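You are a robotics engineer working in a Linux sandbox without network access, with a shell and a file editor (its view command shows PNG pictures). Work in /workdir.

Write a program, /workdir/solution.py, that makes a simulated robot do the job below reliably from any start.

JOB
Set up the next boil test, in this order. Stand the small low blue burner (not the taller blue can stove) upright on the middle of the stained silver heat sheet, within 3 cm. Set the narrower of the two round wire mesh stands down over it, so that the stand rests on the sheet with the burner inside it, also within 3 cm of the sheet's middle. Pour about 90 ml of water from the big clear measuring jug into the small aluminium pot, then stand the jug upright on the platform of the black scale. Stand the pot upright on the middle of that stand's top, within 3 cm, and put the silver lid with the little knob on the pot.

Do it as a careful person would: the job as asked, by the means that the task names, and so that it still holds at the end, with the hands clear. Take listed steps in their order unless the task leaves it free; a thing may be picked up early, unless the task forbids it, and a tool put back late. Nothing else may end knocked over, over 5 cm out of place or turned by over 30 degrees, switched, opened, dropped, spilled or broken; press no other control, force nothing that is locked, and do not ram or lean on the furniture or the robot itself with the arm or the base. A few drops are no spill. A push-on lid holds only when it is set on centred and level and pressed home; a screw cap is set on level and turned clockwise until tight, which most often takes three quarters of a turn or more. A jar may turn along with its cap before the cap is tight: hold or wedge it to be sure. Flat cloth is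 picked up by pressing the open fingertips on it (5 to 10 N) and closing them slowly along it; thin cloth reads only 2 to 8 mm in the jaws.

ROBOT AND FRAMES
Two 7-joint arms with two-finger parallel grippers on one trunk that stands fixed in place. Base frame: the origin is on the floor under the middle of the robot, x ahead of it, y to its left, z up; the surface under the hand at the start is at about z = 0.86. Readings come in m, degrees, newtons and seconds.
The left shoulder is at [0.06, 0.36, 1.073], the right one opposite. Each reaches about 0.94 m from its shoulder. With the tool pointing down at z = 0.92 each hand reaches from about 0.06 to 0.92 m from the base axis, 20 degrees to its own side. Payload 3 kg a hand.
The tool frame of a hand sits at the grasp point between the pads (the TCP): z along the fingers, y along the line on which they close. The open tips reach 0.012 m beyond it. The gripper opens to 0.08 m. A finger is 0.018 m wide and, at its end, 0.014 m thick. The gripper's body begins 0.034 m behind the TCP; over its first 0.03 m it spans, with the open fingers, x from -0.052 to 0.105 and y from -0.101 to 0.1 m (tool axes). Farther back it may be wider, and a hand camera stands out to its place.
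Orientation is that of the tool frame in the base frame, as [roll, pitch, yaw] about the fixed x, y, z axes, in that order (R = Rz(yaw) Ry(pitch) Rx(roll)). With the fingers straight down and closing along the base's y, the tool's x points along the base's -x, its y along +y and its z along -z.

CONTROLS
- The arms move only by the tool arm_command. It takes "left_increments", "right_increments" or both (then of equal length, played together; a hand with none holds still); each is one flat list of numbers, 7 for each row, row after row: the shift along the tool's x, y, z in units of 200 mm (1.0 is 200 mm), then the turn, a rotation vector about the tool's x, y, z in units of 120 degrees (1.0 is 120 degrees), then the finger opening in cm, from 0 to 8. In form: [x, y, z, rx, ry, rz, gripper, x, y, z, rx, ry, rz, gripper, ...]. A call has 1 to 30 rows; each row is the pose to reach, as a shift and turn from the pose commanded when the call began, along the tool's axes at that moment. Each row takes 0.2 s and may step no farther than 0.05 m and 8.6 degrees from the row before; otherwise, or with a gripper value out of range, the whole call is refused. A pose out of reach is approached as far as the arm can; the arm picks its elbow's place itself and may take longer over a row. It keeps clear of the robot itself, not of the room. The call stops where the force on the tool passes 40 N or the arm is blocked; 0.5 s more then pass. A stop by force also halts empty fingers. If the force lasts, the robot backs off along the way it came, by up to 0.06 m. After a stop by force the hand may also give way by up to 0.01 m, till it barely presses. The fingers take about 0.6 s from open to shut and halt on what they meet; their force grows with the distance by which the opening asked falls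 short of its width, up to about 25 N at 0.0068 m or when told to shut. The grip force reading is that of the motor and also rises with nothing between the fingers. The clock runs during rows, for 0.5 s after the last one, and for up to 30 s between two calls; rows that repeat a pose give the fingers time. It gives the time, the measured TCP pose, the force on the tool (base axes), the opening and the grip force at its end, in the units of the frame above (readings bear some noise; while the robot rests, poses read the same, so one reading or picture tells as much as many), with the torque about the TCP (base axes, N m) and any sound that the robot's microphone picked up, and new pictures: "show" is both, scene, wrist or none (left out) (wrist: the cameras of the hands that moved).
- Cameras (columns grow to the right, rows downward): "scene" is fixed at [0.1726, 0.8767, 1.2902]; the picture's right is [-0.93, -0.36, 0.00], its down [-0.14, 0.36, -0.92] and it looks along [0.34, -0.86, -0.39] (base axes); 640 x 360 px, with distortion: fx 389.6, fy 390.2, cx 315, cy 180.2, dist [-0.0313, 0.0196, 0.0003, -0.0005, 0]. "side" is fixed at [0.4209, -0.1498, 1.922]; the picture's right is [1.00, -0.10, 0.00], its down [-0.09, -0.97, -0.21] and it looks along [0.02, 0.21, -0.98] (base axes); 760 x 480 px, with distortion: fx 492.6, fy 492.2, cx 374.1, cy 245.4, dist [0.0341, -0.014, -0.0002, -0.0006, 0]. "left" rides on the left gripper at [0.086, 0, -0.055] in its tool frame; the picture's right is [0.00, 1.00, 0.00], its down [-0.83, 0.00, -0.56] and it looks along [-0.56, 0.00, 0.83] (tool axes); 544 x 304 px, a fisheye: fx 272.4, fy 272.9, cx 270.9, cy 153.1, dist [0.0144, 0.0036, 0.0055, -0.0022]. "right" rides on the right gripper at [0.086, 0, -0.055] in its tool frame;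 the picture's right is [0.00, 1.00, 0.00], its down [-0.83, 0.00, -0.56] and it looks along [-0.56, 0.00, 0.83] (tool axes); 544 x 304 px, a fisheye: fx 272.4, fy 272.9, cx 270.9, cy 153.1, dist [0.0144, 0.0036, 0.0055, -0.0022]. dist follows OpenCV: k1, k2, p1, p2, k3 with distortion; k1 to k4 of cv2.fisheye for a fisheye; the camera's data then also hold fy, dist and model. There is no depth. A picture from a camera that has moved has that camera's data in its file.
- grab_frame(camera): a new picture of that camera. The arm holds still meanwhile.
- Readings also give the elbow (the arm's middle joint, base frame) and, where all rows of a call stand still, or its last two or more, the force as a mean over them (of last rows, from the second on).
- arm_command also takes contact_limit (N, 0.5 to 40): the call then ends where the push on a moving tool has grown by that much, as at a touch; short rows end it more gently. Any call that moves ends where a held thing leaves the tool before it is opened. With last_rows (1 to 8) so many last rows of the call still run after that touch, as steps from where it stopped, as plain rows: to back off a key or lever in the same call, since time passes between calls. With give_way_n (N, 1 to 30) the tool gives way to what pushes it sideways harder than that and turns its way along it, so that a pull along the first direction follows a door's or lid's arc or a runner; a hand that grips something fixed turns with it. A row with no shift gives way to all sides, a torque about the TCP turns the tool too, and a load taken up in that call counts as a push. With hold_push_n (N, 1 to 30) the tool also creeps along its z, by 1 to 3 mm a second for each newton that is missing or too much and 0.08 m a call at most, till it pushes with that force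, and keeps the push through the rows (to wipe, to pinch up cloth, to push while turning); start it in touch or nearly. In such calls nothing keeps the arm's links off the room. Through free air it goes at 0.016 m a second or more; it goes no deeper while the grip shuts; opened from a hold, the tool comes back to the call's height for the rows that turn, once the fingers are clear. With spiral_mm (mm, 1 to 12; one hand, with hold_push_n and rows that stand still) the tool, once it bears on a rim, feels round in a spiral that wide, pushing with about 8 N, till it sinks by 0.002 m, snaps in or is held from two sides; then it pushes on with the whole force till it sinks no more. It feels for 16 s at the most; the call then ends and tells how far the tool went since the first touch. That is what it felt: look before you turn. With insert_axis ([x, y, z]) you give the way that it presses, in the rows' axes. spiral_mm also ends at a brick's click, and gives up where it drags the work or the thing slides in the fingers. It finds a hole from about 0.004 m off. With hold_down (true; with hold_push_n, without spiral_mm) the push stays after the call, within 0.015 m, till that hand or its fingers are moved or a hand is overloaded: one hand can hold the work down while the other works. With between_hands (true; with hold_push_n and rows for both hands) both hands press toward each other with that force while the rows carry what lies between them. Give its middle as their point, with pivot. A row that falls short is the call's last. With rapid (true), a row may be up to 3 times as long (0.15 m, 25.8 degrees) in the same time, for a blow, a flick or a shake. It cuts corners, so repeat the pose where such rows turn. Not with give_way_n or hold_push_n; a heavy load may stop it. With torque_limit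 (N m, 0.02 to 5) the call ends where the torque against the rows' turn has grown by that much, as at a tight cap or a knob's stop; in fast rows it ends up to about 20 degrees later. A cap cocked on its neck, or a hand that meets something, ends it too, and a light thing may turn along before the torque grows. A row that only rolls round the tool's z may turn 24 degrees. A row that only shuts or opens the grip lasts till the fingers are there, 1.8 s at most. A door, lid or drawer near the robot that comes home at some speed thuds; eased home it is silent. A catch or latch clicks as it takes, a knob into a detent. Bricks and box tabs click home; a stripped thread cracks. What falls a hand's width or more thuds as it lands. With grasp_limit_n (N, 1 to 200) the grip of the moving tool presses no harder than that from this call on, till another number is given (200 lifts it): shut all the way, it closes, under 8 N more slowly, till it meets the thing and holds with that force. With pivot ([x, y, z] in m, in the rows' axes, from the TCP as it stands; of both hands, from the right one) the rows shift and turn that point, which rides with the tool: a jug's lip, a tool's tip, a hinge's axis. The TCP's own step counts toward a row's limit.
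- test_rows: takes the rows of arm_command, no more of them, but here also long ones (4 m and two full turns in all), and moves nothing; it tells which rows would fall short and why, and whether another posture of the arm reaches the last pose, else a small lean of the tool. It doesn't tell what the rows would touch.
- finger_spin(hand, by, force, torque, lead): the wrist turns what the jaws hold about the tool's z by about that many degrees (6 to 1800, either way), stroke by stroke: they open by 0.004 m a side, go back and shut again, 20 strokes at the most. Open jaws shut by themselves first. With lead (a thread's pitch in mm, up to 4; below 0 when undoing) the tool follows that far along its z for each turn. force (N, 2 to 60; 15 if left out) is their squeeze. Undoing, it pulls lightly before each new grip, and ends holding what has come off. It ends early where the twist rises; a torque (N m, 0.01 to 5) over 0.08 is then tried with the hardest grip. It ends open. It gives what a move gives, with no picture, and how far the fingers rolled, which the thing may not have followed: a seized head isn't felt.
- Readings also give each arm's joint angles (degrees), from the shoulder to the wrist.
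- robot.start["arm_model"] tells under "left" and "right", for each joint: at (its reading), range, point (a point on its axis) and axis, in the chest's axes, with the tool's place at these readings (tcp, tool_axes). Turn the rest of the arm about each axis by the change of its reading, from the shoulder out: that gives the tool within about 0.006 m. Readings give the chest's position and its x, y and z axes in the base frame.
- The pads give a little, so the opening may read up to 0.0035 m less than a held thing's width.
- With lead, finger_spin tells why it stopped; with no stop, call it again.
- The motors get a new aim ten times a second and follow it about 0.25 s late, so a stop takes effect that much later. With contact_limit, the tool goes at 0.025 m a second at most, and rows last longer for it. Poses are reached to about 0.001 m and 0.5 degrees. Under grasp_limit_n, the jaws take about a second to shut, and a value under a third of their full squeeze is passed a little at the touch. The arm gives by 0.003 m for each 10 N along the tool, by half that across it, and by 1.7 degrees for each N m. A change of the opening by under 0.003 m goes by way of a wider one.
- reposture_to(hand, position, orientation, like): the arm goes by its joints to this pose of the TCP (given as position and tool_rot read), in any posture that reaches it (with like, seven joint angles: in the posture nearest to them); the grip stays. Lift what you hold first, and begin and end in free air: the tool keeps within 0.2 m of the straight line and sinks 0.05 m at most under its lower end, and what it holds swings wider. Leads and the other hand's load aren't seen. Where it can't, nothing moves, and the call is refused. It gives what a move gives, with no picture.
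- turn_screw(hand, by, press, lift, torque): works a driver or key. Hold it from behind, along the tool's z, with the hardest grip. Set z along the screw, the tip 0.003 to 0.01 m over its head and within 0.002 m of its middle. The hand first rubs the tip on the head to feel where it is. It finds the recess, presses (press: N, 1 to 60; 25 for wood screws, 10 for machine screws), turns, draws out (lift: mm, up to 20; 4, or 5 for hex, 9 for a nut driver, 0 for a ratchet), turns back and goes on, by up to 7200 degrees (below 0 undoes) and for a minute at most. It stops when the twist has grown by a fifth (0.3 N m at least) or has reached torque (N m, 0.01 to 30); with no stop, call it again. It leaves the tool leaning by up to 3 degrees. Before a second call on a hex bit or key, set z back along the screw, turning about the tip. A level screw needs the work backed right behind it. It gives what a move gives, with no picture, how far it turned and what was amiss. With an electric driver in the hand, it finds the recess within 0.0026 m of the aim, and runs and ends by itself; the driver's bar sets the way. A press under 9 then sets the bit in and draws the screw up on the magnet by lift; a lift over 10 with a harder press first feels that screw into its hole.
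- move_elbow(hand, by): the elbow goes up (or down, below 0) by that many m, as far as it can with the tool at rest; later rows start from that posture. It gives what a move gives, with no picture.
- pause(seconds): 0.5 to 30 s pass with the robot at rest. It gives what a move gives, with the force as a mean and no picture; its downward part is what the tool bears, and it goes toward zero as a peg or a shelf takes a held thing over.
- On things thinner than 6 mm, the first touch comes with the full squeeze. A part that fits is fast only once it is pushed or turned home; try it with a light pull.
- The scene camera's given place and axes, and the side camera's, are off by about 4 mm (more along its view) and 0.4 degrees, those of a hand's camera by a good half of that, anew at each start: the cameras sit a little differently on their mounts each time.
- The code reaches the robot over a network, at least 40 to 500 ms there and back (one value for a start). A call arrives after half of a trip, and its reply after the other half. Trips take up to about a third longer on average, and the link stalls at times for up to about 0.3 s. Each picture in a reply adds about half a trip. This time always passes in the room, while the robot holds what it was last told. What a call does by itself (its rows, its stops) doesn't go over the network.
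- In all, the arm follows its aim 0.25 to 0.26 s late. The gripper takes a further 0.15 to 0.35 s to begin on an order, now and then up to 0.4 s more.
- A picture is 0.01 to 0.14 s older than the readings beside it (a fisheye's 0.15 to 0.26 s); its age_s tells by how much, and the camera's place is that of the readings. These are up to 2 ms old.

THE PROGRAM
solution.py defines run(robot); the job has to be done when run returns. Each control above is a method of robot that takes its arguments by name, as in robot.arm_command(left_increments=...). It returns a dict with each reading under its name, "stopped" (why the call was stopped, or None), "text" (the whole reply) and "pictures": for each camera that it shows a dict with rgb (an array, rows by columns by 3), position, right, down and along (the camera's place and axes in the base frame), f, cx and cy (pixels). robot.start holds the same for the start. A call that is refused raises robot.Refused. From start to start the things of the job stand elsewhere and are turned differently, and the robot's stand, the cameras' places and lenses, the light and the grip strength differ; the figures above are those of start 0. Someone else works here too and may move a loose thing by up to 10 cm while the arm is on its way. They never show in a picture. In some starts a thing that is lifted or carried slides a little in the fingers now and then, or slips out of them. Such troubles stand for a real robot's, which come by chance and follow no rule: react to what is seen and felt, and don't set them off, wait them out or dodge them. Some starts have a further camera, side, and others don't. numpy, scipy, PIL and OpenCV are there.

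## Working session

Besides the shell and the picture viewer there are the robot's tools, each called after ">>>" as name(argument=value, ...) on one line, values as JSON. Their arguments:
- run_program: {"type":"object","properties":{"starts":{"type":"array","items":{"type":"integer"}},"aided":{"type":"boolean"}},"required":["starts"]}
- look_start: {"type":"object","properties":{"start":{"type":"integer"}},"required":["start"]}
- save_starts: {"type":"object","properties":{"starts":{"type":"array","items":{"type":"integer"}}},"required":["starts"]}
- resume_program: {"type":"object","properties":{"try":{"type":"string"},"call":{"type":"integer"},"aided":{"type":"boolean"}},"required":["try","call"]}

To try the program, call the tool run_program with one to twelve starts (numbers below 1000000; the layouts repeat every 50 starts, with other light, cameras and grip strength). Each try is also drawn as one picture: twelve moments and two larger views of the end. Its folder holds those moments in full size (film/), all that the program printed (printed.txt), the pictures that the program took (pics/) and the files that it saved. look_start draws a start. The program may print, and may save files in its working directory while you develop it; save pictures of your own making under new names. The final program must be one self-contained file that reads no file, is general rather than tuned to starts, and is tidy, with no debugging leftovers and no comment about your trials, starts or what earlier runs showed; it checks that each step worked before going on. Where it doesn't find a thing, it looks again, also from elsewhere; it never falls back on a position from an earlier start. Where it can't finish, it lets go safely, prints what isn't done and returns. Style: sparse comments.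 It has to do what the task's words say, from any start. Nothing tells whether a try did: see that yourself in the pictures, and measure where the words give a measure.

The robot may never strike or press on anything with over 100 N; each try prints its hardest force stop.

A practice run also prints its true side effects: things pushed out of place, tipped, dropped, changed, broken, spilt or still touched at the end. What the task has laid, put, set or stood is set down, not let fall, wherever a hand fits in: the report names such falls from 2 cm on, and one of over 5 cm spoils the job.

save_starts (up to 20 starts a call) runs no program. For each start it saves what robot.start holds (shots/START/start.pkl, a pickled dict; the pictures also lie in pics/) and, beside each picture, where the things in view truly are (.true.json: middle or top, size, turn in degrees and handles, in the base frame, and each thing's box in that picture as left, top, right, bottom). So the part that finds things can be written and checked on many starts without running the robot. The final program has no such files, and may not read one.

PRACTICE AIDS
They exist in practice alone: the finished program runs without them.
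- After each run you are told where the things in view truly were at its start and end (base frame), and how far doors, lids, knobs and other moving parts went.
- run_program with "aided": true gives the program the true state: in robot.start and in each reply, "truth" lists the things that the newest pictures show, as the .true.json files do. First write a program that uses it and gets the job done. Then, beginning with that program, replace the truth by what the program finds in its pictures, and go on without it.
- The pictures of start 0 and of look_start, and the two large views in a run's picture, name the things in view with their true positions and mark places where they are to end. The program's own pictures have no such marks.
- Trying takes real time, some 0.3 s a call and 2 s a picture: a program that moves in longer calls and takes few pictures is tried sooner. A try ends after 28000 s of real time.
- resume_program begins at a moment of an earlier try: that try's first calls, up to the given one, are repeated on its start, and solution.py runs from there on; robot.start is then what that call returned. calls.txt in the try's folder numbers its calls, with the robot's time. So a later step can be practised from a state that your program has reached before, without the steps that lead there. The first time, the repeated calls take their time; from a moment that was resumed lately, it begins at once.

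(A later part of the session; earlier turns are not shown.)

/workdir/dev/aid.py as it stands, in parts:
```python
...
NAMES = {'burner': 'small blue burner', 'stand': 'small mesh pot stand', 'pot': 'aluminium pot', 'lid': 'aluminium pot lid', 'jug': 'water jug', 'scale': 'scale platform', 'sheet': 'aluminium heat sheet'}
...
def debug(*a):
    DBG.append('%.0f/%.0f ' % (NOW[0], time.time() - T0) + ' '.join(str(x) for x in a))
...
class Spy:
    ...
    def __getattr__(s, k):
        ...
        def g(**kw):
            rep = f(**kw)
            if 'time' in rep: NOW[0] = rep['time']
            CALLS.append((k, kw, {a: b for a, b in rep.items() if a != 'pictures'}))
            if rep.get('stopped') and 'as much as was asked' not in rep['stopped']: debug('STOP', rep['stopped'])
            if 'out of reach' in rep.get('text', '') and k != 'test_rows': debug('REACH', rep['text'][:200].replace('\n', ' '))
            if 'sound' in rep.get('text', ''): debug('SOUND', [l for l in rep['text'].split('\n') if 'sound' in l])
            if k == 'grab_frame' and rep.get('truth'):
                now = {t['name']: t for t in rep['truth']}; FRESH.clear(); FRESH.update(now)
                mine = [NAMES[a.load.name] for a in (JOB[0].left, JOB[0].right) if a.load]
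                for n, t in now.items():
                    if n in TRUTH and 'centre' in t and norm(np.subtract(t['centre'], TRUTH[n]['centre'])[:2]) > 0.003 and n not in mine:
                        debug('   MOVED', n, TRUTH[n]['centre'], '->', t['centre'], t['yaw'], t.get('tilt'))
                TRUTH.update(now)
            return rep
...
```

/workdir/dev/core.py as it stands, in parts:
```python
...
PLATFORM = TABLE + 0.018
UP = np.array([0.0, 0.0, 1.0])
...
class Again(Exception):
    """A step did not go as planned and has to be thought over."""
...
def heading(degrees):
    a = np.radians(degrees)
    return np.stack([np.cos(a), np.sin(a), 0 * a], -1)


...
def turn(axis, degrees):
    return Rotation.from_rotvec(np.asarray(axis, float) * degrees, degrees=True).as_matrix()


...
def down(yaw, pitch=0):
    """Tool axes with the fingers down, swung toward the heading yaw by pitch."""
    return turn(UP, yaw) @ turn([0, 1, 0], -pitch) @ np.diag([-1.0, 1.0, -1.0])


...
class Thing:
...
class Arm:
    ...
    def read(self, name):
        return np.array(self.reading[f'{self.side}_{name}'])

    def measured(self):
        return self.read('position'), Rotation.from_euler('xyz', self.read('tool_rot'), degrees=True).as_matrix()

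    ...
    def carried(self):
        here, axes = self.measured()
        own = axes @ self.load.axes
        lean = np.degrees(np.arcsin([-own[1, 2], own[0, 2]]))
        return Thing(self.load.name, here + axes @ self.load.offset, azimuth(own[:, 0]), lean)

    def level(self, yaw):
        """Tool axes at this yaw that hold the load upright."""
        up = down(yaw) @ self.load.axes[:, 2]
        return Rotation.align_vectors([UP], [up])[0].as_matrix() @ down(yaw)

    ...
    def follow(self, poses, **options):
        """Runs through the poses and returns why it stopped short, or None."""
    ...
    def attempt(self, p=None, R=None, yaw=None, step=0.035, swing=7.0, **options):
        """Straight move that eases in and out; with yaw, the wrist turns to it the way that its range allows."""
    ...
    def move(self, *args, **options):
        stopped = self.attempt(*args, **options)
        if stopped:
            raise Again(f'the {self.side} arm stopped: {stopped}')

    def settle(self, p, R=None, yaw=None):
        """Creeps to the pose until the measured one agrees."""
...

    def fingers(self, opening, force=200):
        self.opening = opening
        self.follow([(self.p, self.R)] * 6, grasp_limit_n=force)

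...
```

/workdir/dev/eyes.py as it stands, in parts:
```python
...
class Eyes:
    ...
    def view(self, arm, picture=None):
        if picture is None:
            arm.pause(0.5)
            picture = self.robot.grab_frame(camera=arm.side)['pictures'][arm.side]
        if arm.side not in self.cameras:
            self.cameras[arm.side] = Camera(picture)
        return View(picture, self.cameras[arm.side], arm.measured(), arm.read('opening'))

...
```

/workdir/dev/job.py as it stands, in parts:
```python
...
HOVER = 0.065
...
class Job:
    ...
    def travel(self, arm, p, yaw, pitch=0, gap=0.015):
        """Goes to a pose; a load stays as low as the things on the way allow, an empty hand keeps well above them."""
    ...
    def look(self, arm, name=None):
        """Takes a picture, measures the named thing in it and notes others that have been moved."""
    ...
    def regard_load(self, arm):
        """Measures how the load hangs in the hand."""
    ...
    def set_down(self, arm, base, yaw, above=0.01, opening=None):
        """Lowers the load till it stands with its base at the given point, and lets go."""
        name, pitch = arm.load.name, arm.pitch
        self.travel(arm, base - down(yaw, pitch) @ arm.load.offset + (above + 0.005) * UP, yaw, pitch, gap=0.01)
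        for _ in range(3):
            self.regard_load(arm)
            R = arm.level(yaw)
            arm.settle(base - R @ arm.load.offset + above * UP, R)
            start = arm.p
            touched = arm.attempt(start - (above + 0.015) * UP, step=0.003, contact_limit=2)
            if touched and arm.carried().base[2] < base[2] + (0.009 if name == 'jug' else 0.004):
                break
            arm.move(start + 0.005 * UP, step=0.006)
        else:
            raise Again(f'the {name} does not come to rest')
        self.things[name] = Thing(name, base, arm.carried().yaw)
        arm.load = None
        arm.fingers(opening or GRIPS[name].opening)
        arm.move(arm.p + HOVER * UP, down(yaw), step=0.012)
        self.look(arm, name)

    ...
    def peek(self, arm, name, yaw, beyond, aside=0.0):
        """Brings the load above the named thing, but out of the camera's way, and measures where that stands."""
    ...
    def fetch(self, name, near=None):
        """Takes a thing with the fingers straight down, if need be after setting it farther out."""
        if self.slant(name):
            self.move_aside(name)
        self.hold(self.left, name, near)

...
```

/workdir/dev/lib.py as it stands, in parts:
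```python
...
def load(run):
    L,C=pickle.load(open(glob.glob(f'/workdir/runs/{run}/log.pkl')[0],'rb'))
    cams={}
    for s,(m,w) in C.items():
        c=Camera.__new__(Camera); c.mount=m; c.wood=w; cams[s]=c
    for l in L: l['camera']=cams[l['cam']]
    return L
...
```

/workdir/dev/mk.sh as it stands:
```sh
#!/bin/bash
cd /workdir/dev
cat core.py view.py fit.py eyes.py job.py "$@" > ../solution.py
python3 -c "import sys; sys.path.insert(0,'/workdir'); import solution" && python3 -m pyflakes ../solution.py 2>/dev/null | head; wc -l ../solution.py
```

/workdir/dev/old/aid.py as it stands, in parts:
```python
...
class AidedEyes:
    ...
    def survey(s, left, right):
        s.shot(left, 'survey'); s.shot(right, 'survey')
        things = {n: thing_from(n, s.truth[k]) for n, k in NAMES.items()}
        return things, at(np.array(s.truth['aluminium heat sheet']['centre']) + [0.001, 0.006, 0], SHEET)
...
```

View /workdir/m.png

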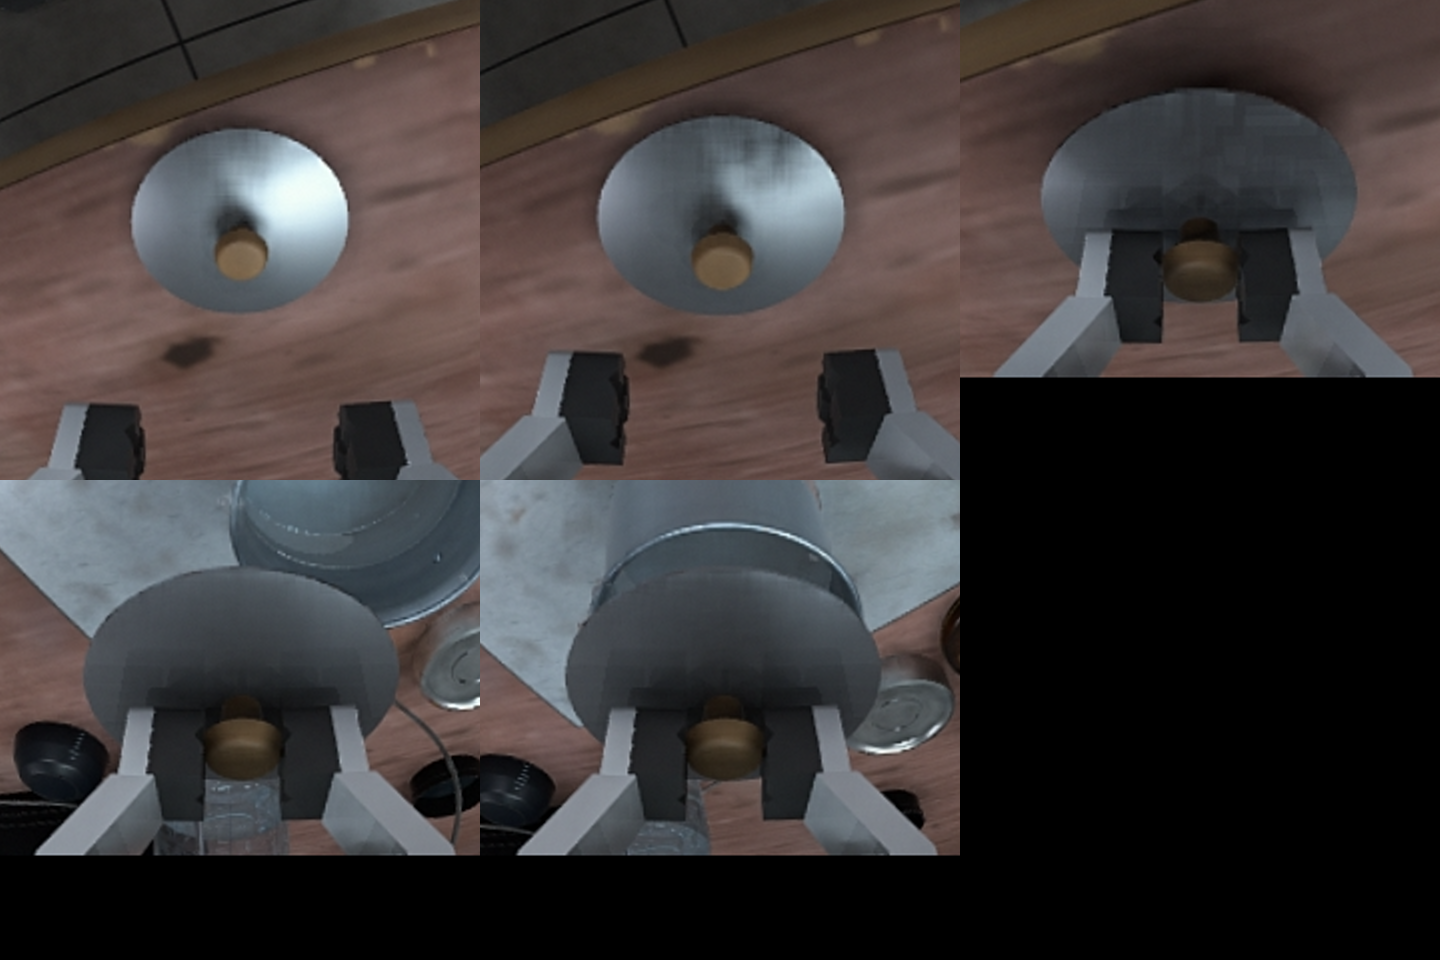

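```bash
cd /workdir/dev; cat > x1.py <<'E'


def run(robot):
    job = Job(robot); arm = job.left
    job.survey()
    job.fetch('lid')
    yaw = np.clip(arm.yaw, -60, 30)
    base = job.peek(arm, 'pot', yaw, 0.03, 0.03).base + 0.057 * UP
    job.travel(arm, base - down(yaw) @ arm.load.offset + 0.012 * UP, yaw, gap=0.005)
    job.regard_load(arm)
    R = arm.level(yaw)
    def tr():
        T = {t['name']: t for t in arm.reading['truth']}
        return [(T[NAMES[n]]['centre'], T[NAMES[n]]['tilt']) for n in ('lid', 'pot') if NAMES[n] in T]
    for dx, dy in [(0, 0), (-1, 0), (-2, 0), (1, 0), (2, 0), (0, 1), (0, 2), (0, -1), (0, -2), (-1, -1), (-1, 1), (1, 1), (1, -1), (0, 0)]:
        b = base + [dx / 1000, dy / 1000, 0]
        arm.settle(b - R @ arm.load.offset + 0.006 * UP, R)
        start = arm.p
        touched = arm.attempt(start - 0.02 * UP, step=0.002, contact_limit=2)
        debug('PROBE', dx, dy, (arm.carried().base - base) * 1000, bool(touched), arm.read('wrist_force'), tr())
        arm.move(start, step=0.004)
    job.set_down(arm, base, yaw)
    debug('FINAL', tr())
    arm.opening = 0.0
    arm.fingers(0)
    knob = job.things['lid'].base + 0.021 * UP
    arm.settle(knob + 0.02 * UP, down(yaw))
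    for limit in (2, 5):
        arm.attempt(knob + 0.004 * UP, step=0.002, contact_limit=limit)
        debug('PRESS', limit, arm.p * 1000, arm.read('wrist_force'), tr())
    arm.move(knob + 0.06 * UP)
    job.eyes.view(arm)
    debug('FINAL', tr())
E
./mk.sh x1.py aid.py
```

```text
1286 ../solution.py
```

>>> run_program(starts=[2,24], aided=true)

```text
start 2: the program ran to its end; ended at 245 s after 112 calls; force stops 0; side effects: none; picture: runs/016_start2/film.png
truly, at the start (base frame, m): small blue burner middle [0.481, 0.351, 0.871], turned -38.0 degrees; aluminium heat sheet middle [0.694, 0.179, 0.861], turned -90.0 degrees; small mesh pot stand middle [0.739, 0.218, 0.88], turned -62.0 degrees; water jug middle [0.422, -0.027, 0.932], turned 10.0 degrees; aluminium pot middle [0.711, 0.113, 0.891], turned -90.0 degrees; scale platform top [0.512, -0.27, 0.878], turned -90.0 degrees; small mesh pot stand top top [0.739, 0.218, 0.898], turned -90.0 degrees; aluminium pot lid middle [0.452, 0.143, 0.87], turned 33.0 degrees; enamel mug middle [0.7, -0.32, 0.9], turned -120.0 degrees; white bottle cap middle [0.74, -0.195, 0.867], turned -90.0 degrees; black digital scale middle [0.49, -0.27, 0.869], turned -90.0 degrees; kit bin lid middle [0.938, -0.075, 1.023], turned to -0.0 degrees (shut 0.0, open 110.0); thermometer power button middle [0.847, -0.235, 0.888], slid to -0.0 (shut 0.0, open 0.002); scale power button middle [0.432, -0.227, 0.876], slid to -0.0 (shut 0.0, open 0.002); thermometer probe middle [0.856, 0.072, 0.981], turned -90.0 degrees; teaspoon middle [0.605, -0.35, 0.867], turned -87.0 degrees
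truly, at the end (base frame, m): small blue burner middle [0.481, 0.351, 0.871], turned -38.0 degrees; aluminium heat sheet middle [0.694, 0.179, 0.861], turned -90.0 degrees; small mesh pot stand middle [0.739, 0.218, 0.88], turned -62.0 degrees; water jug middle [0.422, -0.027, 0.932], turned 10.0 degrees; aluminium pot middle [0.711, 0.112, 0.891], turned -89.0 degrees; scale platform top [0.512, -0.27, 0.878], turned -90.0 degrees; small mesh pot stand top top [0.739, 0.218, 0.898], turned -90.0 degrees; aluminium pot lid middle [0.706, 0.113, 0.93], turned 34.0 degrees; thermometer probe middle [0.856, 0.072, 0.981], turned -90.0 degrees; clear water bottle middle [0.852, 0.079, 0.958], turned -90.0 degrees; braided probe lead middle [0.863, 0.062, 0.937]; silver snuffer cap middle [0.849, 0.221, 0.869], turned -90.0 degrees; brass grommet middle [0.884, 0.027, 0.864], turned -90.0 degrees; dark weighing dish middle [0.853, -0.032, 0.875], turned -90.0 degrees; flat brown burner middle [0.815, 0.285, 0.867], turned -30.0 degrees; tall blue can stove middle [0.882, 0.315, 0.885], turned -78.0 degrees
truly, parts that move: kit bin lid turns from 0 (shut) to 110 (open) degrees: -0 at the start, -0 to -0 on the way, -0 at the end; thermometer power button slides from 0 (shut) to 2 (open) mm: -0 at the start, -0 to -0 on the way, -0 at the end; scale power button slides from 0 (shut) to 2 (open) mm: -0 at the start, -0 to -0 on the way, -0 at the end; scale tare button slides from 0 (shut) to 2 (open) mm: -0 at the start, -0 to -0 on the way, -0 at the end; lighter trigger slides from 0 (shut) to 3 (open) mm: -0 at the start, -0 to -0 on the way, -0 at the end
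244/340 end water 0.0 setbacks []

start 24: the program ran to its end; ended at 227 s after 130 calls; force stops 0; side effects: none; picture: runs/016_start24/film.png
truly, at the start (base frame, m): small blue burner middle [0.47, 0.196, 0.871], turned -48.0 degrees; aluminium heat sheet middle [0.644, 0.179, 0.861], turned -90.0 degrees; small mesh pot stand middle [0.689, 0.218, 0.88], turned -62.0 degrees; water jug middle [0.391, -0.043, 0.932], turned 3.0 degrees; aluminium pot middle [0.661, 0.113, 0.891], turned -90.0 degrees; scale platform top [0.462, -0.27, 0.878], turned -90.0 degrees; small mesh pot stand top top [0.689, 0.218, 0.898], turned -90.0 degrees; aluminium pot lid middle [0.304, 0.277, 0.87], turned -139.0 degrees; kit bin lid middle [0.888, -0.075, 1.023], turned to -0.0 degrees (shut 0.0, open 110.0); thermometer probe middle [0.806, 0.072, 0.981], turned -90.0 degrees; white bottle cap middle [0.69, -0.195, 0.867], turned -90.0 degrees; enamel mug middle [0.65, -0.32, 0.9], turned -120.0 degrees; thermometer power button middle [0.797, -0.235, 0.888], slid to -0.0 (shut 0.0, open 0.002); square mesh trivet middle [0.645, 0.445, 0.861], turned -82.0 degrees; braided probe lead middle [0.813, 0.062, 0.937]; thermometer unit button middle [0.797, -0.265, 0.888], slid to -0.0 (shut 0.0, open 0.002)
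truly, at the end (base frame, m): small blue burner middle [0.47, 0.196, 0.871], turned -48.0 degrees; aluminium heat sheet middle [0.644, 0.179, 0.861], turned -90.0 degrees; small mesh pot stand middle [0.689, 0.218, 0.88], turned -62.0 degrees; water jug middle [0.391, -0.043, 0.932], turned 3.0 degrees; aluminium pot middle [0.662, 0.113, 0.891], turned -91.0 degrees; scale platform top [0.462, -0.27, 0.878], turned -90.0 degrees; small mesh pot stand top top [0.689, 0.218, 0.898], turned -90.0 degrees; aluminium pot lid middle [0.654, 0.114, 0.93], turned -139.0 degrees; thermometer probe middle [0.806, 0.072, 0.981], turned -90.0 degrees; clear water bottle middle [0.802, 0.079, 0.958], turned -90.0 degrees; braided probe lead middle [0.813, 0.062, 0.937]; silver snuffer cap middle [0.799, 0.221, 0.869], turned -90.0 degrees; brass grommet middle [0.834, 0.027, 0.864], turned -90.0 degrees; dark weighing dish middle [0.803, -0.032, 0.875], turned -90.0 degrees; flat brown burner middle [0.765, 0.285, 0.867], turned -30.0 degrees; tall blue can stove middle [0.832, 0.315, 0.885], turned -78.0 degrees
truly, parts that move: kit bin lid turns from 0 (shut) to 110 (open) degrees: -0 at the start, -0 to -0 on the way, -0 at the end; thermometer power button slides from 0 (shut) to 2 (open) mm: -0 at the start, -0 to -0 on the way, -0 at the end; thermometer unit button slides from 0 (shut) to 2 (open) mm: -0 at the start, -0 to -0 on the way, -0 at the end; scale power button slides from 0 (shut) to 2 (open) mm: -0 at the start, -0 to -0 on the way, -0 at the end; scale tare button slides from 0 (shut) to 2 (open) mm: -0 at the start, -0 to -0 on the way, -0 at the end; lighter trigger slides from 0 (shut) to 3 (open) mm: -0 at the start, -0 to -0 on the way, -0 at the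 end
226/325 end water 0.0 setbacks []
```

```bash
cd /workdir/runs; for s in 2 24; do grep -E "PROBE|FINAL|PRESS|SETBACK|set_down" 016_start$s/dbg.txt | cut -c1-170; done; sed -n '/== move_aside/,/PROBE/p' 016_start24/dbg.txt | grep -v "pic " | cut -c1-130 | head -30
```

```text
126/168 PROBE 0 0 [0.  0.3 1.8] True [ 0.4  0.  -0.1] [([0.705, 0.115, 0.93], 2), ([0.711, 0.113, 0.891], 0)]
131/180 PROBE -1 0 [-0.1 -0.4  1. ] True [ 0.1  0.3 -0.3] [([0.705, 0.114, 0.93], 4), ([0.711, 0.113, 0.891], 0)]
136/190 PROBE -2 0 [-3.4 -0.1  2.3] True [0.2 0.1 0.3] [([0.702, 0.114, 0.931], 3), ([0.711, 0.113, 0.891], 0)]
142/201 PROBE 1 0 [ 1.6 -0.2  1.2] True [-0.6  0.   0.2] [([0.707, 0.114, 0.93], 2), ([0.712, 0.113, 0.891], 0)]
149/215 PROBE 2 0 [2.2 0.6 1.5] True [-0.6 -0.8  0.2] [([0.708, 0.115, 0.931], 2), ([0.712, 0.113, 0.891], 0)]
154/225 PROBE 0 1 [0.4 0.6 1.3] True [-0.7 -0.5  0.9] [([0.706, 0.115, 0.93], 3), ([0.712, 0.113, 0.891], 0)]
160/236 PROBE 0 2 [-0.4  2.3  1.4] True [ 0.2 -0.3  0.5] [([0.705, 0.117, 0.931], 4), ([0.712, 0.113, 0.891], 0)]
165/243 PROBE 0 -1 [ 0.9 -1.4  0.6] True [-0.8  0.   0.8] [([0.706, 0.113, 0.93], 4), ([0.712, 0.113, 0.891], 0)]
172/251 PROBE 0 -2 [-0.1 -1.9  0.7] True [-0.8 -0.4  0.7] [([0.705, 0.113, 0.93], 4), ([0.711, 0.113, 0.891], 0)]
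179/259 PROBE -1 -1 [-1.4 -1.8  1.8] True [-1.2  0.2  0. ] [([0.704, 0.113, 0.931], 5), ([0.711, 0.112, 0.891], 0)]
186/268 PROBE -1 1 [-1.4  0.7  1.4] True [-0.3 -0.4  0.9] [([0.704, 0.115, 0.931], 3), ([0.711, 0.113, 0.891], 0)]
193/277 PROBE 1 1 [0.6 2.1 1.5] True [0.4 0.3 0.8] [([0.706, 0.116, 0.931], 2), ([0.711, 0.113, 0.891], 0)]
202/287 PROBE 1 -1 [ 0.8 -1.7  1.4] True [-0.2  0.6  0.4] [([0.706, 0.113, 0.93], 1), ([0.711, 0.113, 0.891], 0)]
210/298 PROBE 0 0 [ 0.6 -0.5  1.5] True [ 0.1  0.7 -0.3] [([0.706, 0.114, 0.931], 2), ([0.711, 0.112, 0.891], 0)]
212/300 set_down lid [706.2 114.4 919. ] -45
216/308 pic 13 regard_load<set_down<g
229/323 pic 14 look<set_down<g
229/324 FINAL [([0.705, 0.114, 0.93], 5), ([0.711, 0.113, 0.891], 0)]
239/332 PRESS 2 [706.3 114.5 953.3] [-0.2 -1.2 -0.2] [([0.705, 0.114, 0.93], 5), ([0.711, 0.112, 0.891], 0)]
241/335 PRESS 5 [706.8 114.  953.3] [0.5 0.6 0. ] [([0.706, 0.113, 0.93], 5), ([0.711, 0.112, 0.891], 0)]
244/340 FINAL [([0.706, 0.113, 0.93], 5), ([0.711, 0.112, 0.891], 0)]
93/130 set_down lid [424.2 317.9 860. ] -20
97/137 pic 11 regard_load<set_down<g
107/150 pic 12 look<set_down<g
139/207 PROBE 0 0 [ 0.4 -0.1  2. ] True [-0.2  0.1  0.4] [([0.656, 0.114, 0.931], 0), ([0.661, 0.113, 0.891], 0)]
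144/214 PROBE -1 0 [-1.2  0.1  1.9] True [-0.3  0.2  0.8] [([0.655, 0.115, 0.931], 1), ([0.661, 0.113, 0.891], 0)]
150/226 PROBE -2 0 [-2.8 -0.   2.1] True [0.4 0.3 0.5] [([0.653, 0.115, 0.931], 1), ([0.661, 0.113, 0.891], 0)]
155/236 PROBE 1 0 [ 0.6 -0.1  1.9] True [ 0.2 -1.  -0.5] [([0.656, 0.115, 0.931], 1), ([0.662, 0.113, 0.891], 0)]
159/241 PROBE 2 0 [2.4 0.5 2. ] True [0.7 0.1 0.4] [([0.658, 0.115, 0.931], 1), ([0.662, 0.113, 0.891], 0)]
164/247 PROBE 0 1 [-0.   0.7  2.1] True [ 1.2  0.  -0.2] [([0.656, 0.115, 0.931], 1), ([0.662, 0.113, 0.891], 0)]
168/251 PROBE 0 2 [0.1 2.  2.2] True [ 0.7 -0.3  0.1] [([0.656, 0.117, 0.931], 1), ([0.662, 0.113, 0.891], 0)]
174/259 PROBE 0 -1 [ 0.7 -1.2  1.2] True [ 0.5  0.3 -0.5] [([0.657, 0.114, 0.93], 3), ([0.662, 0.113, 0.891], 0)]
180/265 PROBE 0 -2 [ 0.4 -2.   0.4] True [ 0.6 -0.2  0.3] [([0.656, 0.113, 0.929], 3), ([0.662, 0.113, 0.891], 0)]
184/272 PROBE -1 -1 [-1.1 -1.2  1.5] True [ 0.6  0.5 -0.1] [([0.654, 0.114, 0.93], 5), ([0.661, 0.113, 0.891], 0)]
188/277 PROBE -1 1 [-0.7  1.5  2. ] True [0.5 0.1 0.8] [([0.655, 0.116, 0.931], 3), ([0.661, 0.113, 0.891], 0)]
193/282 PROBE 1 1 [0.7 1.1 1.6] True [-0.9  0.5  0.3] [([0.656, 0.116, 0.93], 3), ([0.661, 0.113, 0.891], 0)]
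197/288 PROBE 1 -1 [ 1.  -1.4  0.5] True [0.1 0.1 0.4] [([0.657, 0.113, 0.929], 3), ([0.662, 0.113, 0.891], 0)]
202/293 PROBE 0 0 [0.1 0.1 1.5] True [ 0.  -1.  -0.3] [([0.656, 0.115, 0.93], 4), ([0.662, 0.113, 0.891], 0)]
203/295 set_down lid [655.4 114.4 919. ] -10
206/301 pic 18 regard_load<set_down<g
215/312 pic 19 look<set_down<g
215/313 FINAL [([0.654, 0.114, 0.93], 5), ([0.662, 0.113, 0.891], 0)]
222/318 PRESS 2 [654.7 113.5 953.5] [-0.4 -0.6  1.3] [([0.654, 0.114, 0.93], 5), ([0.662, 0.113, 0.891], 0)]
224/320 PRESS 5 [654.5 113.7 953.4] [1.1 0.7 0.9] [([0.654, 0.114, 0.93], 5), ([0.662, 0.113, 0.891], 0)]
226/325 FINAL [([0.654, 0.114, 0.93], 5), ([0.662, 0.113, 0.891], 0)]
43/89 == move_aside lid
77/112   fit lid 0.81 shift [0.2 0.3 0. ] err [ 0.3 -0.4  0.5] tilt 0 
83/119   fit lid 0.80 shift [ 0.  -0.2  0. ] err [ 0.4 -0.6  0.5] tilt 0 
90/125 fingers 0 0.0149 None
93/130   fit lid 0.78 shift [-0.3 -0.2  0.6] err [ 0.6 -0.1  1.1] tilt 0 
93/130   fit lid 0.78 shift [0. 0. 0.] err [ 0.6 -0.1  1.1] tilt 0 [0. 0.]
93/130 set_down lid [424.2 317.9 860. ] -20
97/137   fit lid 0.78 shift [ 0.5 -0.1  0.3] err [0.1 0.  1.3] tilt 0 
97/137   fit lid 0.78 shift [-0.1 -0.  -0. ] err [ 0.1 -0.   1.3] tilt 0 [-1.1  0.2]
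104/145 fingers 0.04 0.0399 None
107/150   fit lid 0.81 shift [-0.2  0.   0. ] err [-0.1 -0.   0.5] tilt 0 
110/153   fit burner 0.78 shift [ 0.1 -0.   0. ] err [-0.2 -0.4  0. ] tilt 0 
110/153   fit lid 0.81 shift [0.2 0.1 0. ] err [0.1 0.1 0.5] tilt 0 
113/158   fit burner 0.74 shift [ 1.1 -0.1  0. ] err [ 0.8 -0.4  0. ] tilt 0 
113/158   fit lid 0.80 shift [ 0.4 -0.1  0. ] err [ 0.5 -0.   0.5] tilt 0 
120/166 fingers 0 0.015 None
122/172   fit lid 0.77 shift [-0.4 -0.   0.9] err [ 0.9 -0.2  1.3] tilt 0 
122/173   fit lid 0.77 shift [-0.3  0.1  0.1] err [ 0.6 -0.2  1.5] tilt 0 [0.  0.3]
130/188   fit stand 0.55 shift [-0. -0.  0.] err [-0.2 -0.1  0.3] -2d tilt 0 
130/188   fit pot 0.74 shift [0.3 0.7 0. ] err [-0.5 -0.4  0.3] 0d tilt 0 
134/196   fit lid 0.74 shift [-1.   0.1  0.1] err [-0.3 -0.7  1. ] tilt 0 
134/197   fit lid 0.75 shift [ 0.3 -0.1  0.1] err [ 0.  -0.7  1.1] tilt 0 [ 0.6 -1. ]
139/207 PROBE 0 0 [ 0.4 -0.1  2. ] True [-0.2  0.1  0.4] [([0.656, 0.114, 0.931], 0), ([0.661, 0.113, 0.891], 0)]
```

```bash
cd /workdir/dev; cat > x2.py <<'E'


def run(robot):
    job = Job(robot); arm = job.left
    job.survey()
    def tr():
        T = {t['name']: t for t in arm.reading['truth']}
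        return [(T[NAMES[n]]['centre'], T[NAMES[n]]['tilt']) for n in ('lid', 'pot') if NAMES[n] in T]
    for mode in ('circle2', 'spiral', 'circle1', 'free', 'tilt0', 'tilt90'):
        job.fetch('lid')
        yaw = np.clip(arm.yaw, -60, 30)
        base = job.peek(arm, 'pot', yaw, 0.03, 0.03).base + 0.057 * UP
        job.travel(arm, base - down(yaw) @ arm.load.offset + 0.012 * UP, yaw, gap=0.005)
        job.regard_load(arm)
        R = arm.level(yaw)
        arm.settle(base - R @ arm.load.offset + 0.006 * UP, R)
        say = lambda what: debug('PROBE', mode, what, (arm.carried().base - base) * 1000, arm.read('wrist_force'), tr())
        if mode.startswith('tilt'):
            way = heading(yaw + int(mode[4:]))
            T = turn(heading(yaw + int(mode[4:]) + 90), 5)
            arm.settle(base + 0.006 * UP - 0.003 * way - T @ R @ arm.load.offset, T @ R)
            arm.move(arm.p - 0.0035 * UP, step=0.001); say('in')
            arm.move(arm.p + 0.0045 * way, step=0.001); say('slid')
            arm.move(base + 0.0015 * way + 0.0005 * UP - R @ arm.load.offset, R, step=0.001, swing=1); say('level')
            arm.attempt(arm.p - 0.01 * UP, step=0.002, contact_limit=2); say('down')
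        else:
            arm.attempt(arm.p - 0.02 * UP, step=0.002, contact_limit=2); say('touch')
            p = arm.p
            if mode == 'spiral':
                try:
                    arm.follow([(arm.p, arm.R)] * 5, hold_push_n=4, spiral_mm=3)
                    debug('TEXT', arm.reading['text'][-500:].replace('\n', ' | '))
                except robot.Refused as e: debug('TEXT refused', e)
            else:
                r = np.interp(np.arange(30), [0, 5, 24, 29], [0, 0.0025, 0.0025, 0])
                path = [(p + a * heading(30 * k) - (mode == 'free') * 0.00005 * k * UP, arm.R) for k, a in enumerate(r)]
                arm.follow(path, **({} if mode == 'free' else {'hold_push_n': int(mode[-1])}))
            arm.p = arm.measured()[0]
            say('after')
        job.things['lid'] = Thing('lid', base); arm.load = None
        arm.fingers(0.04)
        arm.move(arm.p + HOVER * UP, down(yaw), step=0.012)
        job.look(arm, 'lid')
        debug('FINAL', mode, tr())
E
./mk.sh x2.py aid.py
```

```text
1297 ../solution.py
```

>>> run_program(starts=[2,3], aided=true)

```text
start 2: the program ran to its end; ended at 443 s after 208 calls; force stops 0; side effects: none; picture: runs/017_start2/film.png
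truly, at the start (base frame, m): small blue burner middle [0.481, 0.351, 0.871], turned -38.0 degrees; aluminium heat sheet middle [0.694, 0.179, 0.861], turned -90.0 degrees; small mesh pot stand middle [0.739, 0.218, 0.88], turned -62.0 degrees; water jug middle [0.422, -0.027, 0.932], turned 10.0 degrees; aluminium pot middle [0.711, 0.113, 0.891], turned -90.0 degrees; scale platform top [0.512, -0.27, 0.878], turned -90.0 degrees; small mesh pot stand top top [0.739, 0.218, 0.898], turned -90.0 degrees; aluminium pot lid middle [0.452, 0.143, 0.87], turned 33.0 degrees; enamel mug middle [0.7, -0.32, 0.9], turned -120.0 degrees; white bottle cap middle [0.74, -0.195, 0.867], turned -90.0 degrees; black digital scale middle [0.49, -0.27, 0.869], turned -90.0 degrees; kit bin lid middle [0.938, -0.075, 1.023], turned to -0.0 degrees (shut 0.0, open 110.0); thermometer power button middle [0.847, -0.235, 0.888], slid to -0.0 (shut 0.0, open 0.002); scale power button middle [0.432, -0.227, 0.876], slid to -0.0 (shut 0.0, open 0.002); thermometer probe middle [0.856, 0.072, 0.981], turned -90.0 degrees; teaspoon middle [0.605, -0.35, 0.867], turned -87.0 degrees
truly, at the end (base frame, m): small blue burner middle [0.481, 0.351, 0.871], turned -38.0 degrees; aluminium heat sheet middle [0.694, 0.179, 0.861], turned -90.0 degrees; small mesh pot stand middle [0.739, 0.218, 0.88], turned -62.0 degrees; water jug middle [0.422, -0.027, 0.932], turned 10.0 degrees; aluminium pot middle [0.706, 0.123, 0.891], turned -83.0 degrees; scale platform top [0.512, -0.27, 0.878], turned -90.0 degrees; small mesh pot stand top top [0.739, 0.218, 0.898], turned -90.0 degrees; aluminium pot lid middle [0.701, 0.125, 0.93], turned 31.0 degrees; thermometer probe middle [0.856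, 0.072, 0.981], turned -90.0 degrees; clear water bottle middle [0.852, 0.079, 0.958], turned -90.0 degrees; braided probe lead middle [0.863, 0.062, 0.937]; silver snuffer cap middle [0.849, 0.221, 0.869], turned -90.0 degrees; flat brown burner middle [0.815, 0.285, 0.867], turned -30.0 degrees; brass grommet middle [0.884, 0.027, 0.864], turned -90.0 degrees; dark weighing dish middle [0.853, -0.032, 0.875], turned -90.0 degrees; tall blue can stove middle [0.882, 0.315, 0.885], turned -78.0 degrees
truly, parts that move: kit bin lid turns from 0 (shut) to 110 (open) degrees: -0 at the start, -0 to -0 on the way, -0 at the end; thermometer power button slides from 0 (shut) to 2 (open) mm: -0 at the start, -0 to -0 on the way, -0 at the end; scale power button slides from 0 (shut) to 2 (open) mm: -0 at the start, -0 to -0 on the way, -0 at the end; scale tare button slides from 0 (shut) to 2 (open) mm: -0 at the start, -0 to -0 on the way, -0 at the end; lighter trigger slides from 0 (shut) to 3 (open) mm: -0 at the start, -0 to -0 on the way, -0 at the end
442/643 end water 0.0 setbacks []

start 3: the program ran to its end; ended at 367 s after 208 calls; force stops 0; side effects: none; picture: runs/017_start3/film.png
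truly, at the start (base frame, m): small blue burner middle [0.405, 0.108, 0.871], turned -33.0 degrees; aluminium heat sheet middle [0.694, 0.179, 0.861], turned -90.0 degrees; small mesh pot stand middle [0.739, 0.218, 0.88], turned -62.0 degrees; water jug middle [0.403, -0.089, 0.932], turned -64.0 degrees; aluminium pot middle [0.711, 0.113, 0.891], turned -90.0 degrees; scale platform top [0.512, -0.27, 0.878], turned -90.0 degrees; small mesh pot stand top top [0.739, 0.218, 0.898], turned -90.0 degrees; aluminium pot lid middle [0.436, 0.477, 0.87], turned -109.0 degrees; enamel mug middle [0.7, -0.32, 0.9], turned -120.0 degrees; black digital scale middle [0.49, -0.27, 0.869], turned -90.0 degrees; scale power button middle [0.432, -0.227, 0.876], slid to -0.0 (shut 0.0, open 0.002); white bottle cap middle [0.74, -0.195, 0.867], turned -90.0 degrees; thermometer probe middle [0.856, 0.072, 0.981], turned -90.0 degrees; kit bin lid middle [0.938, -0.075, 1.023], turned to -0.0 degrees (shut 0.0, open 110.0); scale tare button middle [0.432, -0.313, 0.876], slid to -0.0 (shut 0.0, open 0.002); teaspoon middle [0.605, -0.35, 0.867], turned -87.0 degrees
truly, at the end (base frame, m): small blue burner middle [0.405, 0.108, 0.871], turned -33.0 degrees; aluminium heat sheet middle [0.694, 0.179, 0.861], turned -90.0 degrees; small mesh pot stand middle [0.739, 0.218, 0.88], turned -62.0 degrees; water jug middle [0.403, -0.089, 0.932], turned -64.0 degrees; aluminium pot middle [0.709, 0.122, 0.891], turned -87.0 degrees; scale platform top [0.512, -0.27, 0.878], turned -90.0 degrees; small mesh pot stand top top [0.739, 0.218, 0.898], turned -90.0 degrees; aluminium pot lid middle [0.702, 0.125, 0.93], turned -106.0 degrees; thermometer probe middle [0.856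, 0.072, 0.981], turned -90.0 degrees; clear water bottle middle [0.852, 0.079, 0.958], turned -90.0 degrees; braided probe lead middle [0.863, 0.062, 0.937]; silver snuffer cap middle [0.849, 0.221, 0.869], turned -90.0 degrees; flat brown burner middle [0.815, 0.285, 0.867], turned -30.0 degrees; brass grommet middle [0.884, 0.027, 0.864], turned -90.0 degrees; dark weighing dish middle [0.853, -0.032, 0.875], turned -90.0 degrees; tall blue can stove middle [0.882, 0.315, 0.885], turned -78.0 degrees
truly, parts that move: scale power button slides from 0 (shut) to 2 (open) mm: -0 at the start, -0 to -0 on the way, -0 at the end; kit bin lid turns from 0 (shut) to 110 (open) degrees: -0 at the start, -0 to -0 on the way, -0 at the end; scale tare button slides from 0 (shut) to 2 (open) mm: -0 at the start, -0 to -0 on the way, -0 at the end; lighter trigger slides from 0 (shut) to 3 (open) mm: -0 at the start, -0 to -0 on the way, -0 at the end; stopwatch start button slides from 0 (shut) to 2 (open) mm: -0 at the start, -0 to -0 on the way, -0 at the end; stopwatch reset button slides from 0 (shut) to 2 (open) mm: -0 at the start, -0 to -0 on the way, -0 at the end
366/561 end water 0.0 setbacks []
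```

```bash
cd /workdir/runs; for s in 2 3; do grep -E "PROBE|FINAL|TEXT|SETBACK|Error|Again" 017_start$s/dbg.txt | cut -c1-520 | sed 's/^[0-9/]* //; s/PROBE//'; done
```

```text
 circle2 touch [-0.2  0.   2.3] [-0.6  0.6  1. ] [([0.705, 0.114, 0.931], 1), ([0.711, 0.113, 0.891], 0)]
 circle2 after [0.1 0.6 0.1] [0.7 1.4 2.5] [([0.705, 0.115, 0.929], 2), ([0.711, 0.115, 0.891], 0)]
FINAL circle2 [([0.705, 0.115, 0.929], 2), ([0.71, 0.115, 0.891], 0)]
 spiral touch [-0.9  0.4  1.3] [-0.3  0.1 -0.2] [([0.704, 0.118, 0.93], 4), ([0.71, 0.116, 0.891], 0)]
TEXT t_wrist_force: [-0.2, 0.1, -0.6] | right_mean force: [-0.03, 0.0, -0.03] | right_moment: [-0.01, 0.02, 0.01] | right_opening: 0.0798 | right_finger_force: 0.0 | right_joint angles: [10.1, -49.0, -15.6, 146.1, -12.0, 82.0, 1.4] | right_elbow: [-0.1201, -0.4151, 1.34] | left joints allow a turn about the tool's z of: [230.0, -120.0] | the left tool went since the first touch: [-0.0024, 0.0001, -0.0011] | chest position: [-0.0001, -0.0001, 1.073] | chest axes: [[1.0, 0.0, 0.0001], [0.0, 1.0, 0.0], [-0.000
 spiral after [-3.   0.3  0.1] [-1.  -0.6  3.4] [([0.702, 0.118, 0.93], 5), ([0.708, 0.117, 0.891], 0)]
FINAL spiral [([0.702, 0.118, 0.93], 5), ([0.708, 0.117, 0.891], 0)]
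 circle1 touch [-0.5 -0.1  1.8] [-0.8 -0.1  0.9] [([0.701, 0.119, 0.93], 5), ([0.708, 0.117, 0.891], 0)]
 circle1 after [-1.7 -0.2  0.1] [ 0.2 -0.4  0.3] [([0.7, 0.119, 0.929], 2), ([0.706, 0.119, 0.891], 0)]
FINAL circle1 [([0.7, 0.119, 0.929], 2), ([0.706, 0.119, 0.891], 0)]
 free touch [ 0.6 -0.1  1.1] [ 0.5  0.1 -0.4] [([0.701, 0.121, 0.93], 3), ([0.706, 0.121, 0.891], 0)]
 free after [-0.2  1.   0.8] [0.7 0.7 1.8] [([0.7, 0.122, 0.93], 4), ([0.705, 0.122, 0.891], 0)]
FINAL free [([0.7, 0.122, 0.929], 3), ([0.705, 0.122, 0.891], 0)]
 tilt0 in [-2.3  0.7  2.6] [-0.4 -0.1 -0.4] [([0.698, 0.124, 0.932], 6), ([0.705, 0.123, 0.891], 0)]
 tilt0 slid [ 2.  -1.8  2.5] [ 0.6  0.2 -0.7] [([0.702, 0.121, 0.932], 6), ([0.707, 0.123, 0.891], 0)]
 tilt0 level [ 0.5 -1.7  0.2] [0.  0.9 0.9] [([0.7, 0.122, 0.929], 3), ([0.706, 0.122, 0.891], 0)]
 tilt0 down [ 0.3 -1.8 -0. ] [-0.2 -0.3  0.2] [([0.7, 0.122, 0.929], 3), ([0.705, 0.122, 0.891], 0)]
FINAL tilt0 [([0.7, 0.122, 0.929], 2), ([0.705, 0.122, 0.891], 0)]
 tilt90 in [-1.  -2.5  3.1] [-0.5 -0.3 -0.2] [([0.699, 0.121, 0.932], 3), ([0.705, 0.123, 0.891], 0)]
 tilt90 slid [0.9 1.1 3.3] [0.4 0.3 0.6] [([0.701, 0.125, 0.932], 3), ([0.705, 0.123, 0.891], 0)]
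 tilt90 level [1.2 2.  1.8] [ 0.2 -0.4  3.7] [([0.701, 0.125, 0.93], 2), ([0.706, 0.123, 0.891], 0)]
 tilt90 down [1.2 2.1 1.8] [ 0.6 -0.1  1.2] [([0.701, 0.125, 0.93], 2), ([0.706, 0.123, 0.891], 0)]
FINAL tilt90 [([0.701, 0.125, 0.93], 5), ([0.706, 0.123, 0.891], 0)]
 circle2 touch [-0.1  1.3  1.6] [-0.1 -0.2  0.2] [([0.706, 0.116, 0.931], 3), ([0.711, 0.113, 0.891], 0)]
 circle2 after [-0.3  0.8 -0.1] [-0.1  1.   2.3] [([0.706, 0.115, 0.929], 3), ([0.711, 0.116, 0.891], 0)]
FINAL circle2 [([0.706, 0.116, 0.929], 2), ([0.711, 0.116, 0.891], 0)]
 spiral touch [-0.1 -1.4  1.4] [0.4 0.6 1.2] [([0.705, 0.116, 0.93], 4), ([0.711, 0.115, 0.891], 0)]
TEXT ght_wrist_force: [0.0, -1.1, 1.1] | right_mean force: [0.0, -0.04, -0.03] | right_moment: [-0.05, 0.02, 0.01] | right_opening: 0.0799 | right_finger_force: 0.1 | right_joint angles: [10.8, -49.0, -16.1, 145.8, -12.2, 82.3, 1.9] | right_elbow: [-0.1177, -0.4163, 1.3397] | left joints allow a turn about the tool's z of: [240.0, -120.0] | the left tool went since the first touch: [-0.0027, -0.0004, -0.0004] | chest position: [-0.0002, 0.0, 1.073] | chest axes: [[1.0, 0.0, 0.0001], [0.0, 1.0, 0.0], [-0.000
 spiral after [-2.4 -0.9  0.8] [ 1.  -0.5  5.5] [([0.702, 0.116, 0.93], 4), ([0.708, 0.116, 0.891], 0)]
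FINAL spiral [([0.702, 0.116, 0.93], 4), ([0.708, 0.116, 0.891], 0)]
 circle1 touch [ 0.5 -0.6  1.1] [-0.6 -0.4  0.2] [([0.703, 0.118, 0.93], 5), ([0.709, 0.117, 0.891], 0)]
 circle1 after [-0.1 -0.2  0.2] [-0.6  0.2  0.1] [([0.703, 0.118, 0.929], 3), ([0.708, 0.119, 0.891], 0)]
FINAL circle1 [([0.703, 0.119, 0.929], 2), ([0.708, 0.119, 0.891], 0)]
 free touch [ 0.7 -1.6  0.1] [-0.5  0.6  0.8] [([0.703, 0.118, 0.929], 3), ([0.708, 0.119, 0.891], 0)]
 free after [ 0.3  0.8 -0.1] [0.  1.3 2.9] [([0.702, 0.121, 0.929], 3), ([0.708, 0.121, 0.891], 0)]
FINAL free [([0.702, 0.121, 0.929], 2), ([0.708, 0.121, 0.891], 0)]
 tilt0 in [-2.3  1.3  2.5] [1.  0.2 0.1] [([0.7, 0.125, 0.932], 6), ([0.708, 0.122, 0.891], 0)]
 tilt0 slid [2.  0.2 2.2] [0.  0.1 1.2] [([0.705, 0.124, 0.931], 5), ([0.709, 0.122, 0.892], 2)]
 tilt0 level [ 1.7 -1.9  0.7] [0.2 0.5 2.9] [([0.703, 0.122, 0.93], 4), ([0.709, 0.122, 0.891], 0)]
 tilt0 down [ 1.7 -1.8  0.7] [ 0.  -0.3  0.4] [([0.703, 0.122, 0.93], 4), ([0.709, 0.122, 0.891], 0)]
FINAL tilt0 [([0.703, 0.122, 0.93], 4), ([0.709, 0.122, 0.891], 0)]
 tilt90 in [-1.2 -2.5  3.2] [-0.6 -0.2 -0.6] [([0.701, 0.121, 0.933], 3), ([0.709, 0.122, 0.891], 0)]
 tilt90 slid [0.9 1.9 2.5] [-0.1  0.3  0.1] [([0.703, 0.126, 0.932], 3), ([0.709, 0.122, 0.891], 0)]
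 tilt90 level [-0.1  1.8  1. ] [ 0.1 -0.4  1. ] [([0.702, 0.125, 0.931], 5), ([0.709, 0.122, 0.891], 0)]
 tilt90 down [0.  1.9 0.8] [0.  0.2 0. ] [([0.702, 0.125, 0.93], 5), ([0.709, 0.122, 0.891], 0)]
FINAL tilt90 [([0.702, 0.125, 0.93], 5), ([0.709, 0.122, 0.891], 0)]
```

```bash
cd /workdir/dev; python3 - <<'E'
s=open('job.py').read()
def sub(a,b):
    global s
    assert s.count(a)==1,a
    s=s.replace(a,b)
sub('''            raise Again(f'the {name} does not come to rest')
''','''            raise Again(f'the {name} does not come to rest')
        if name == 'lid' and base[2] > PLATFORM:
            arm.rub_in()
''')
open('job.py','w').write(s)
s=open('core.py').read()
sub('''    def fingers(self''','''    def rub_in(self):
        """Circles under a light push, so that a lid's skirt finds the opening, and presses it home."""
        radii = np.interp(np.arange(30), [0, 5, 22, 27], [0, 0.0022, 0.0022, 0])
        self.follow([(self.p + r * heading(30 * k), self.R) for k, r in enumerate(radii)], hold_push_n=2)
        for push in (8, 1):
            self.follow([(self.p, self.R)] * 6, hold_push_n=push)
        self.p = self.measured()[0]

    def fingers(self''')
open('core.py','w').write(s)
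s=open('aid.py').read()
sub("""            if k == 'grab_frame' and""","""            if kw.get('hold_push_n'): debug('PUSH', kw['hold_push_n'], rep['left_position'], rep['left_wrist_force'], [(t['centre'], t.get('tilt')) for t in rep.get('truth') or [] if t['name'] in (NAMES['lid'], NAMES['pot'], NAMES['stand'])])
            if k == 'grab_frame' and""")
open('aid.py','w').write(s)
E
./mk.sh aid.py; cat > sm.sh <<'E'
#!/bin/bash
# short digest of runs
for d in /workdir/runs/$1*; do echo "# ${d##*/}"; grep -E "MOVED|SETBACK|STOP|REACH|SOUND|Error|gauge|splashed|== search| end " $d/dbg.txt | sed 's#/[0-9]* # #' | cut -c1-${2:-130} | tr '\n' ';'; echo; grep -A1 "glimpse" $d/dbg.txt | grep "fit pot" | awk '{printf "%s ", $4}'; grep "fit lid" $d/dbg.txt | tail -1 | sed 's/.*err/lid err/'; done
E
chmod +x sm.sh
```

```text
1264 ../solution.py
```

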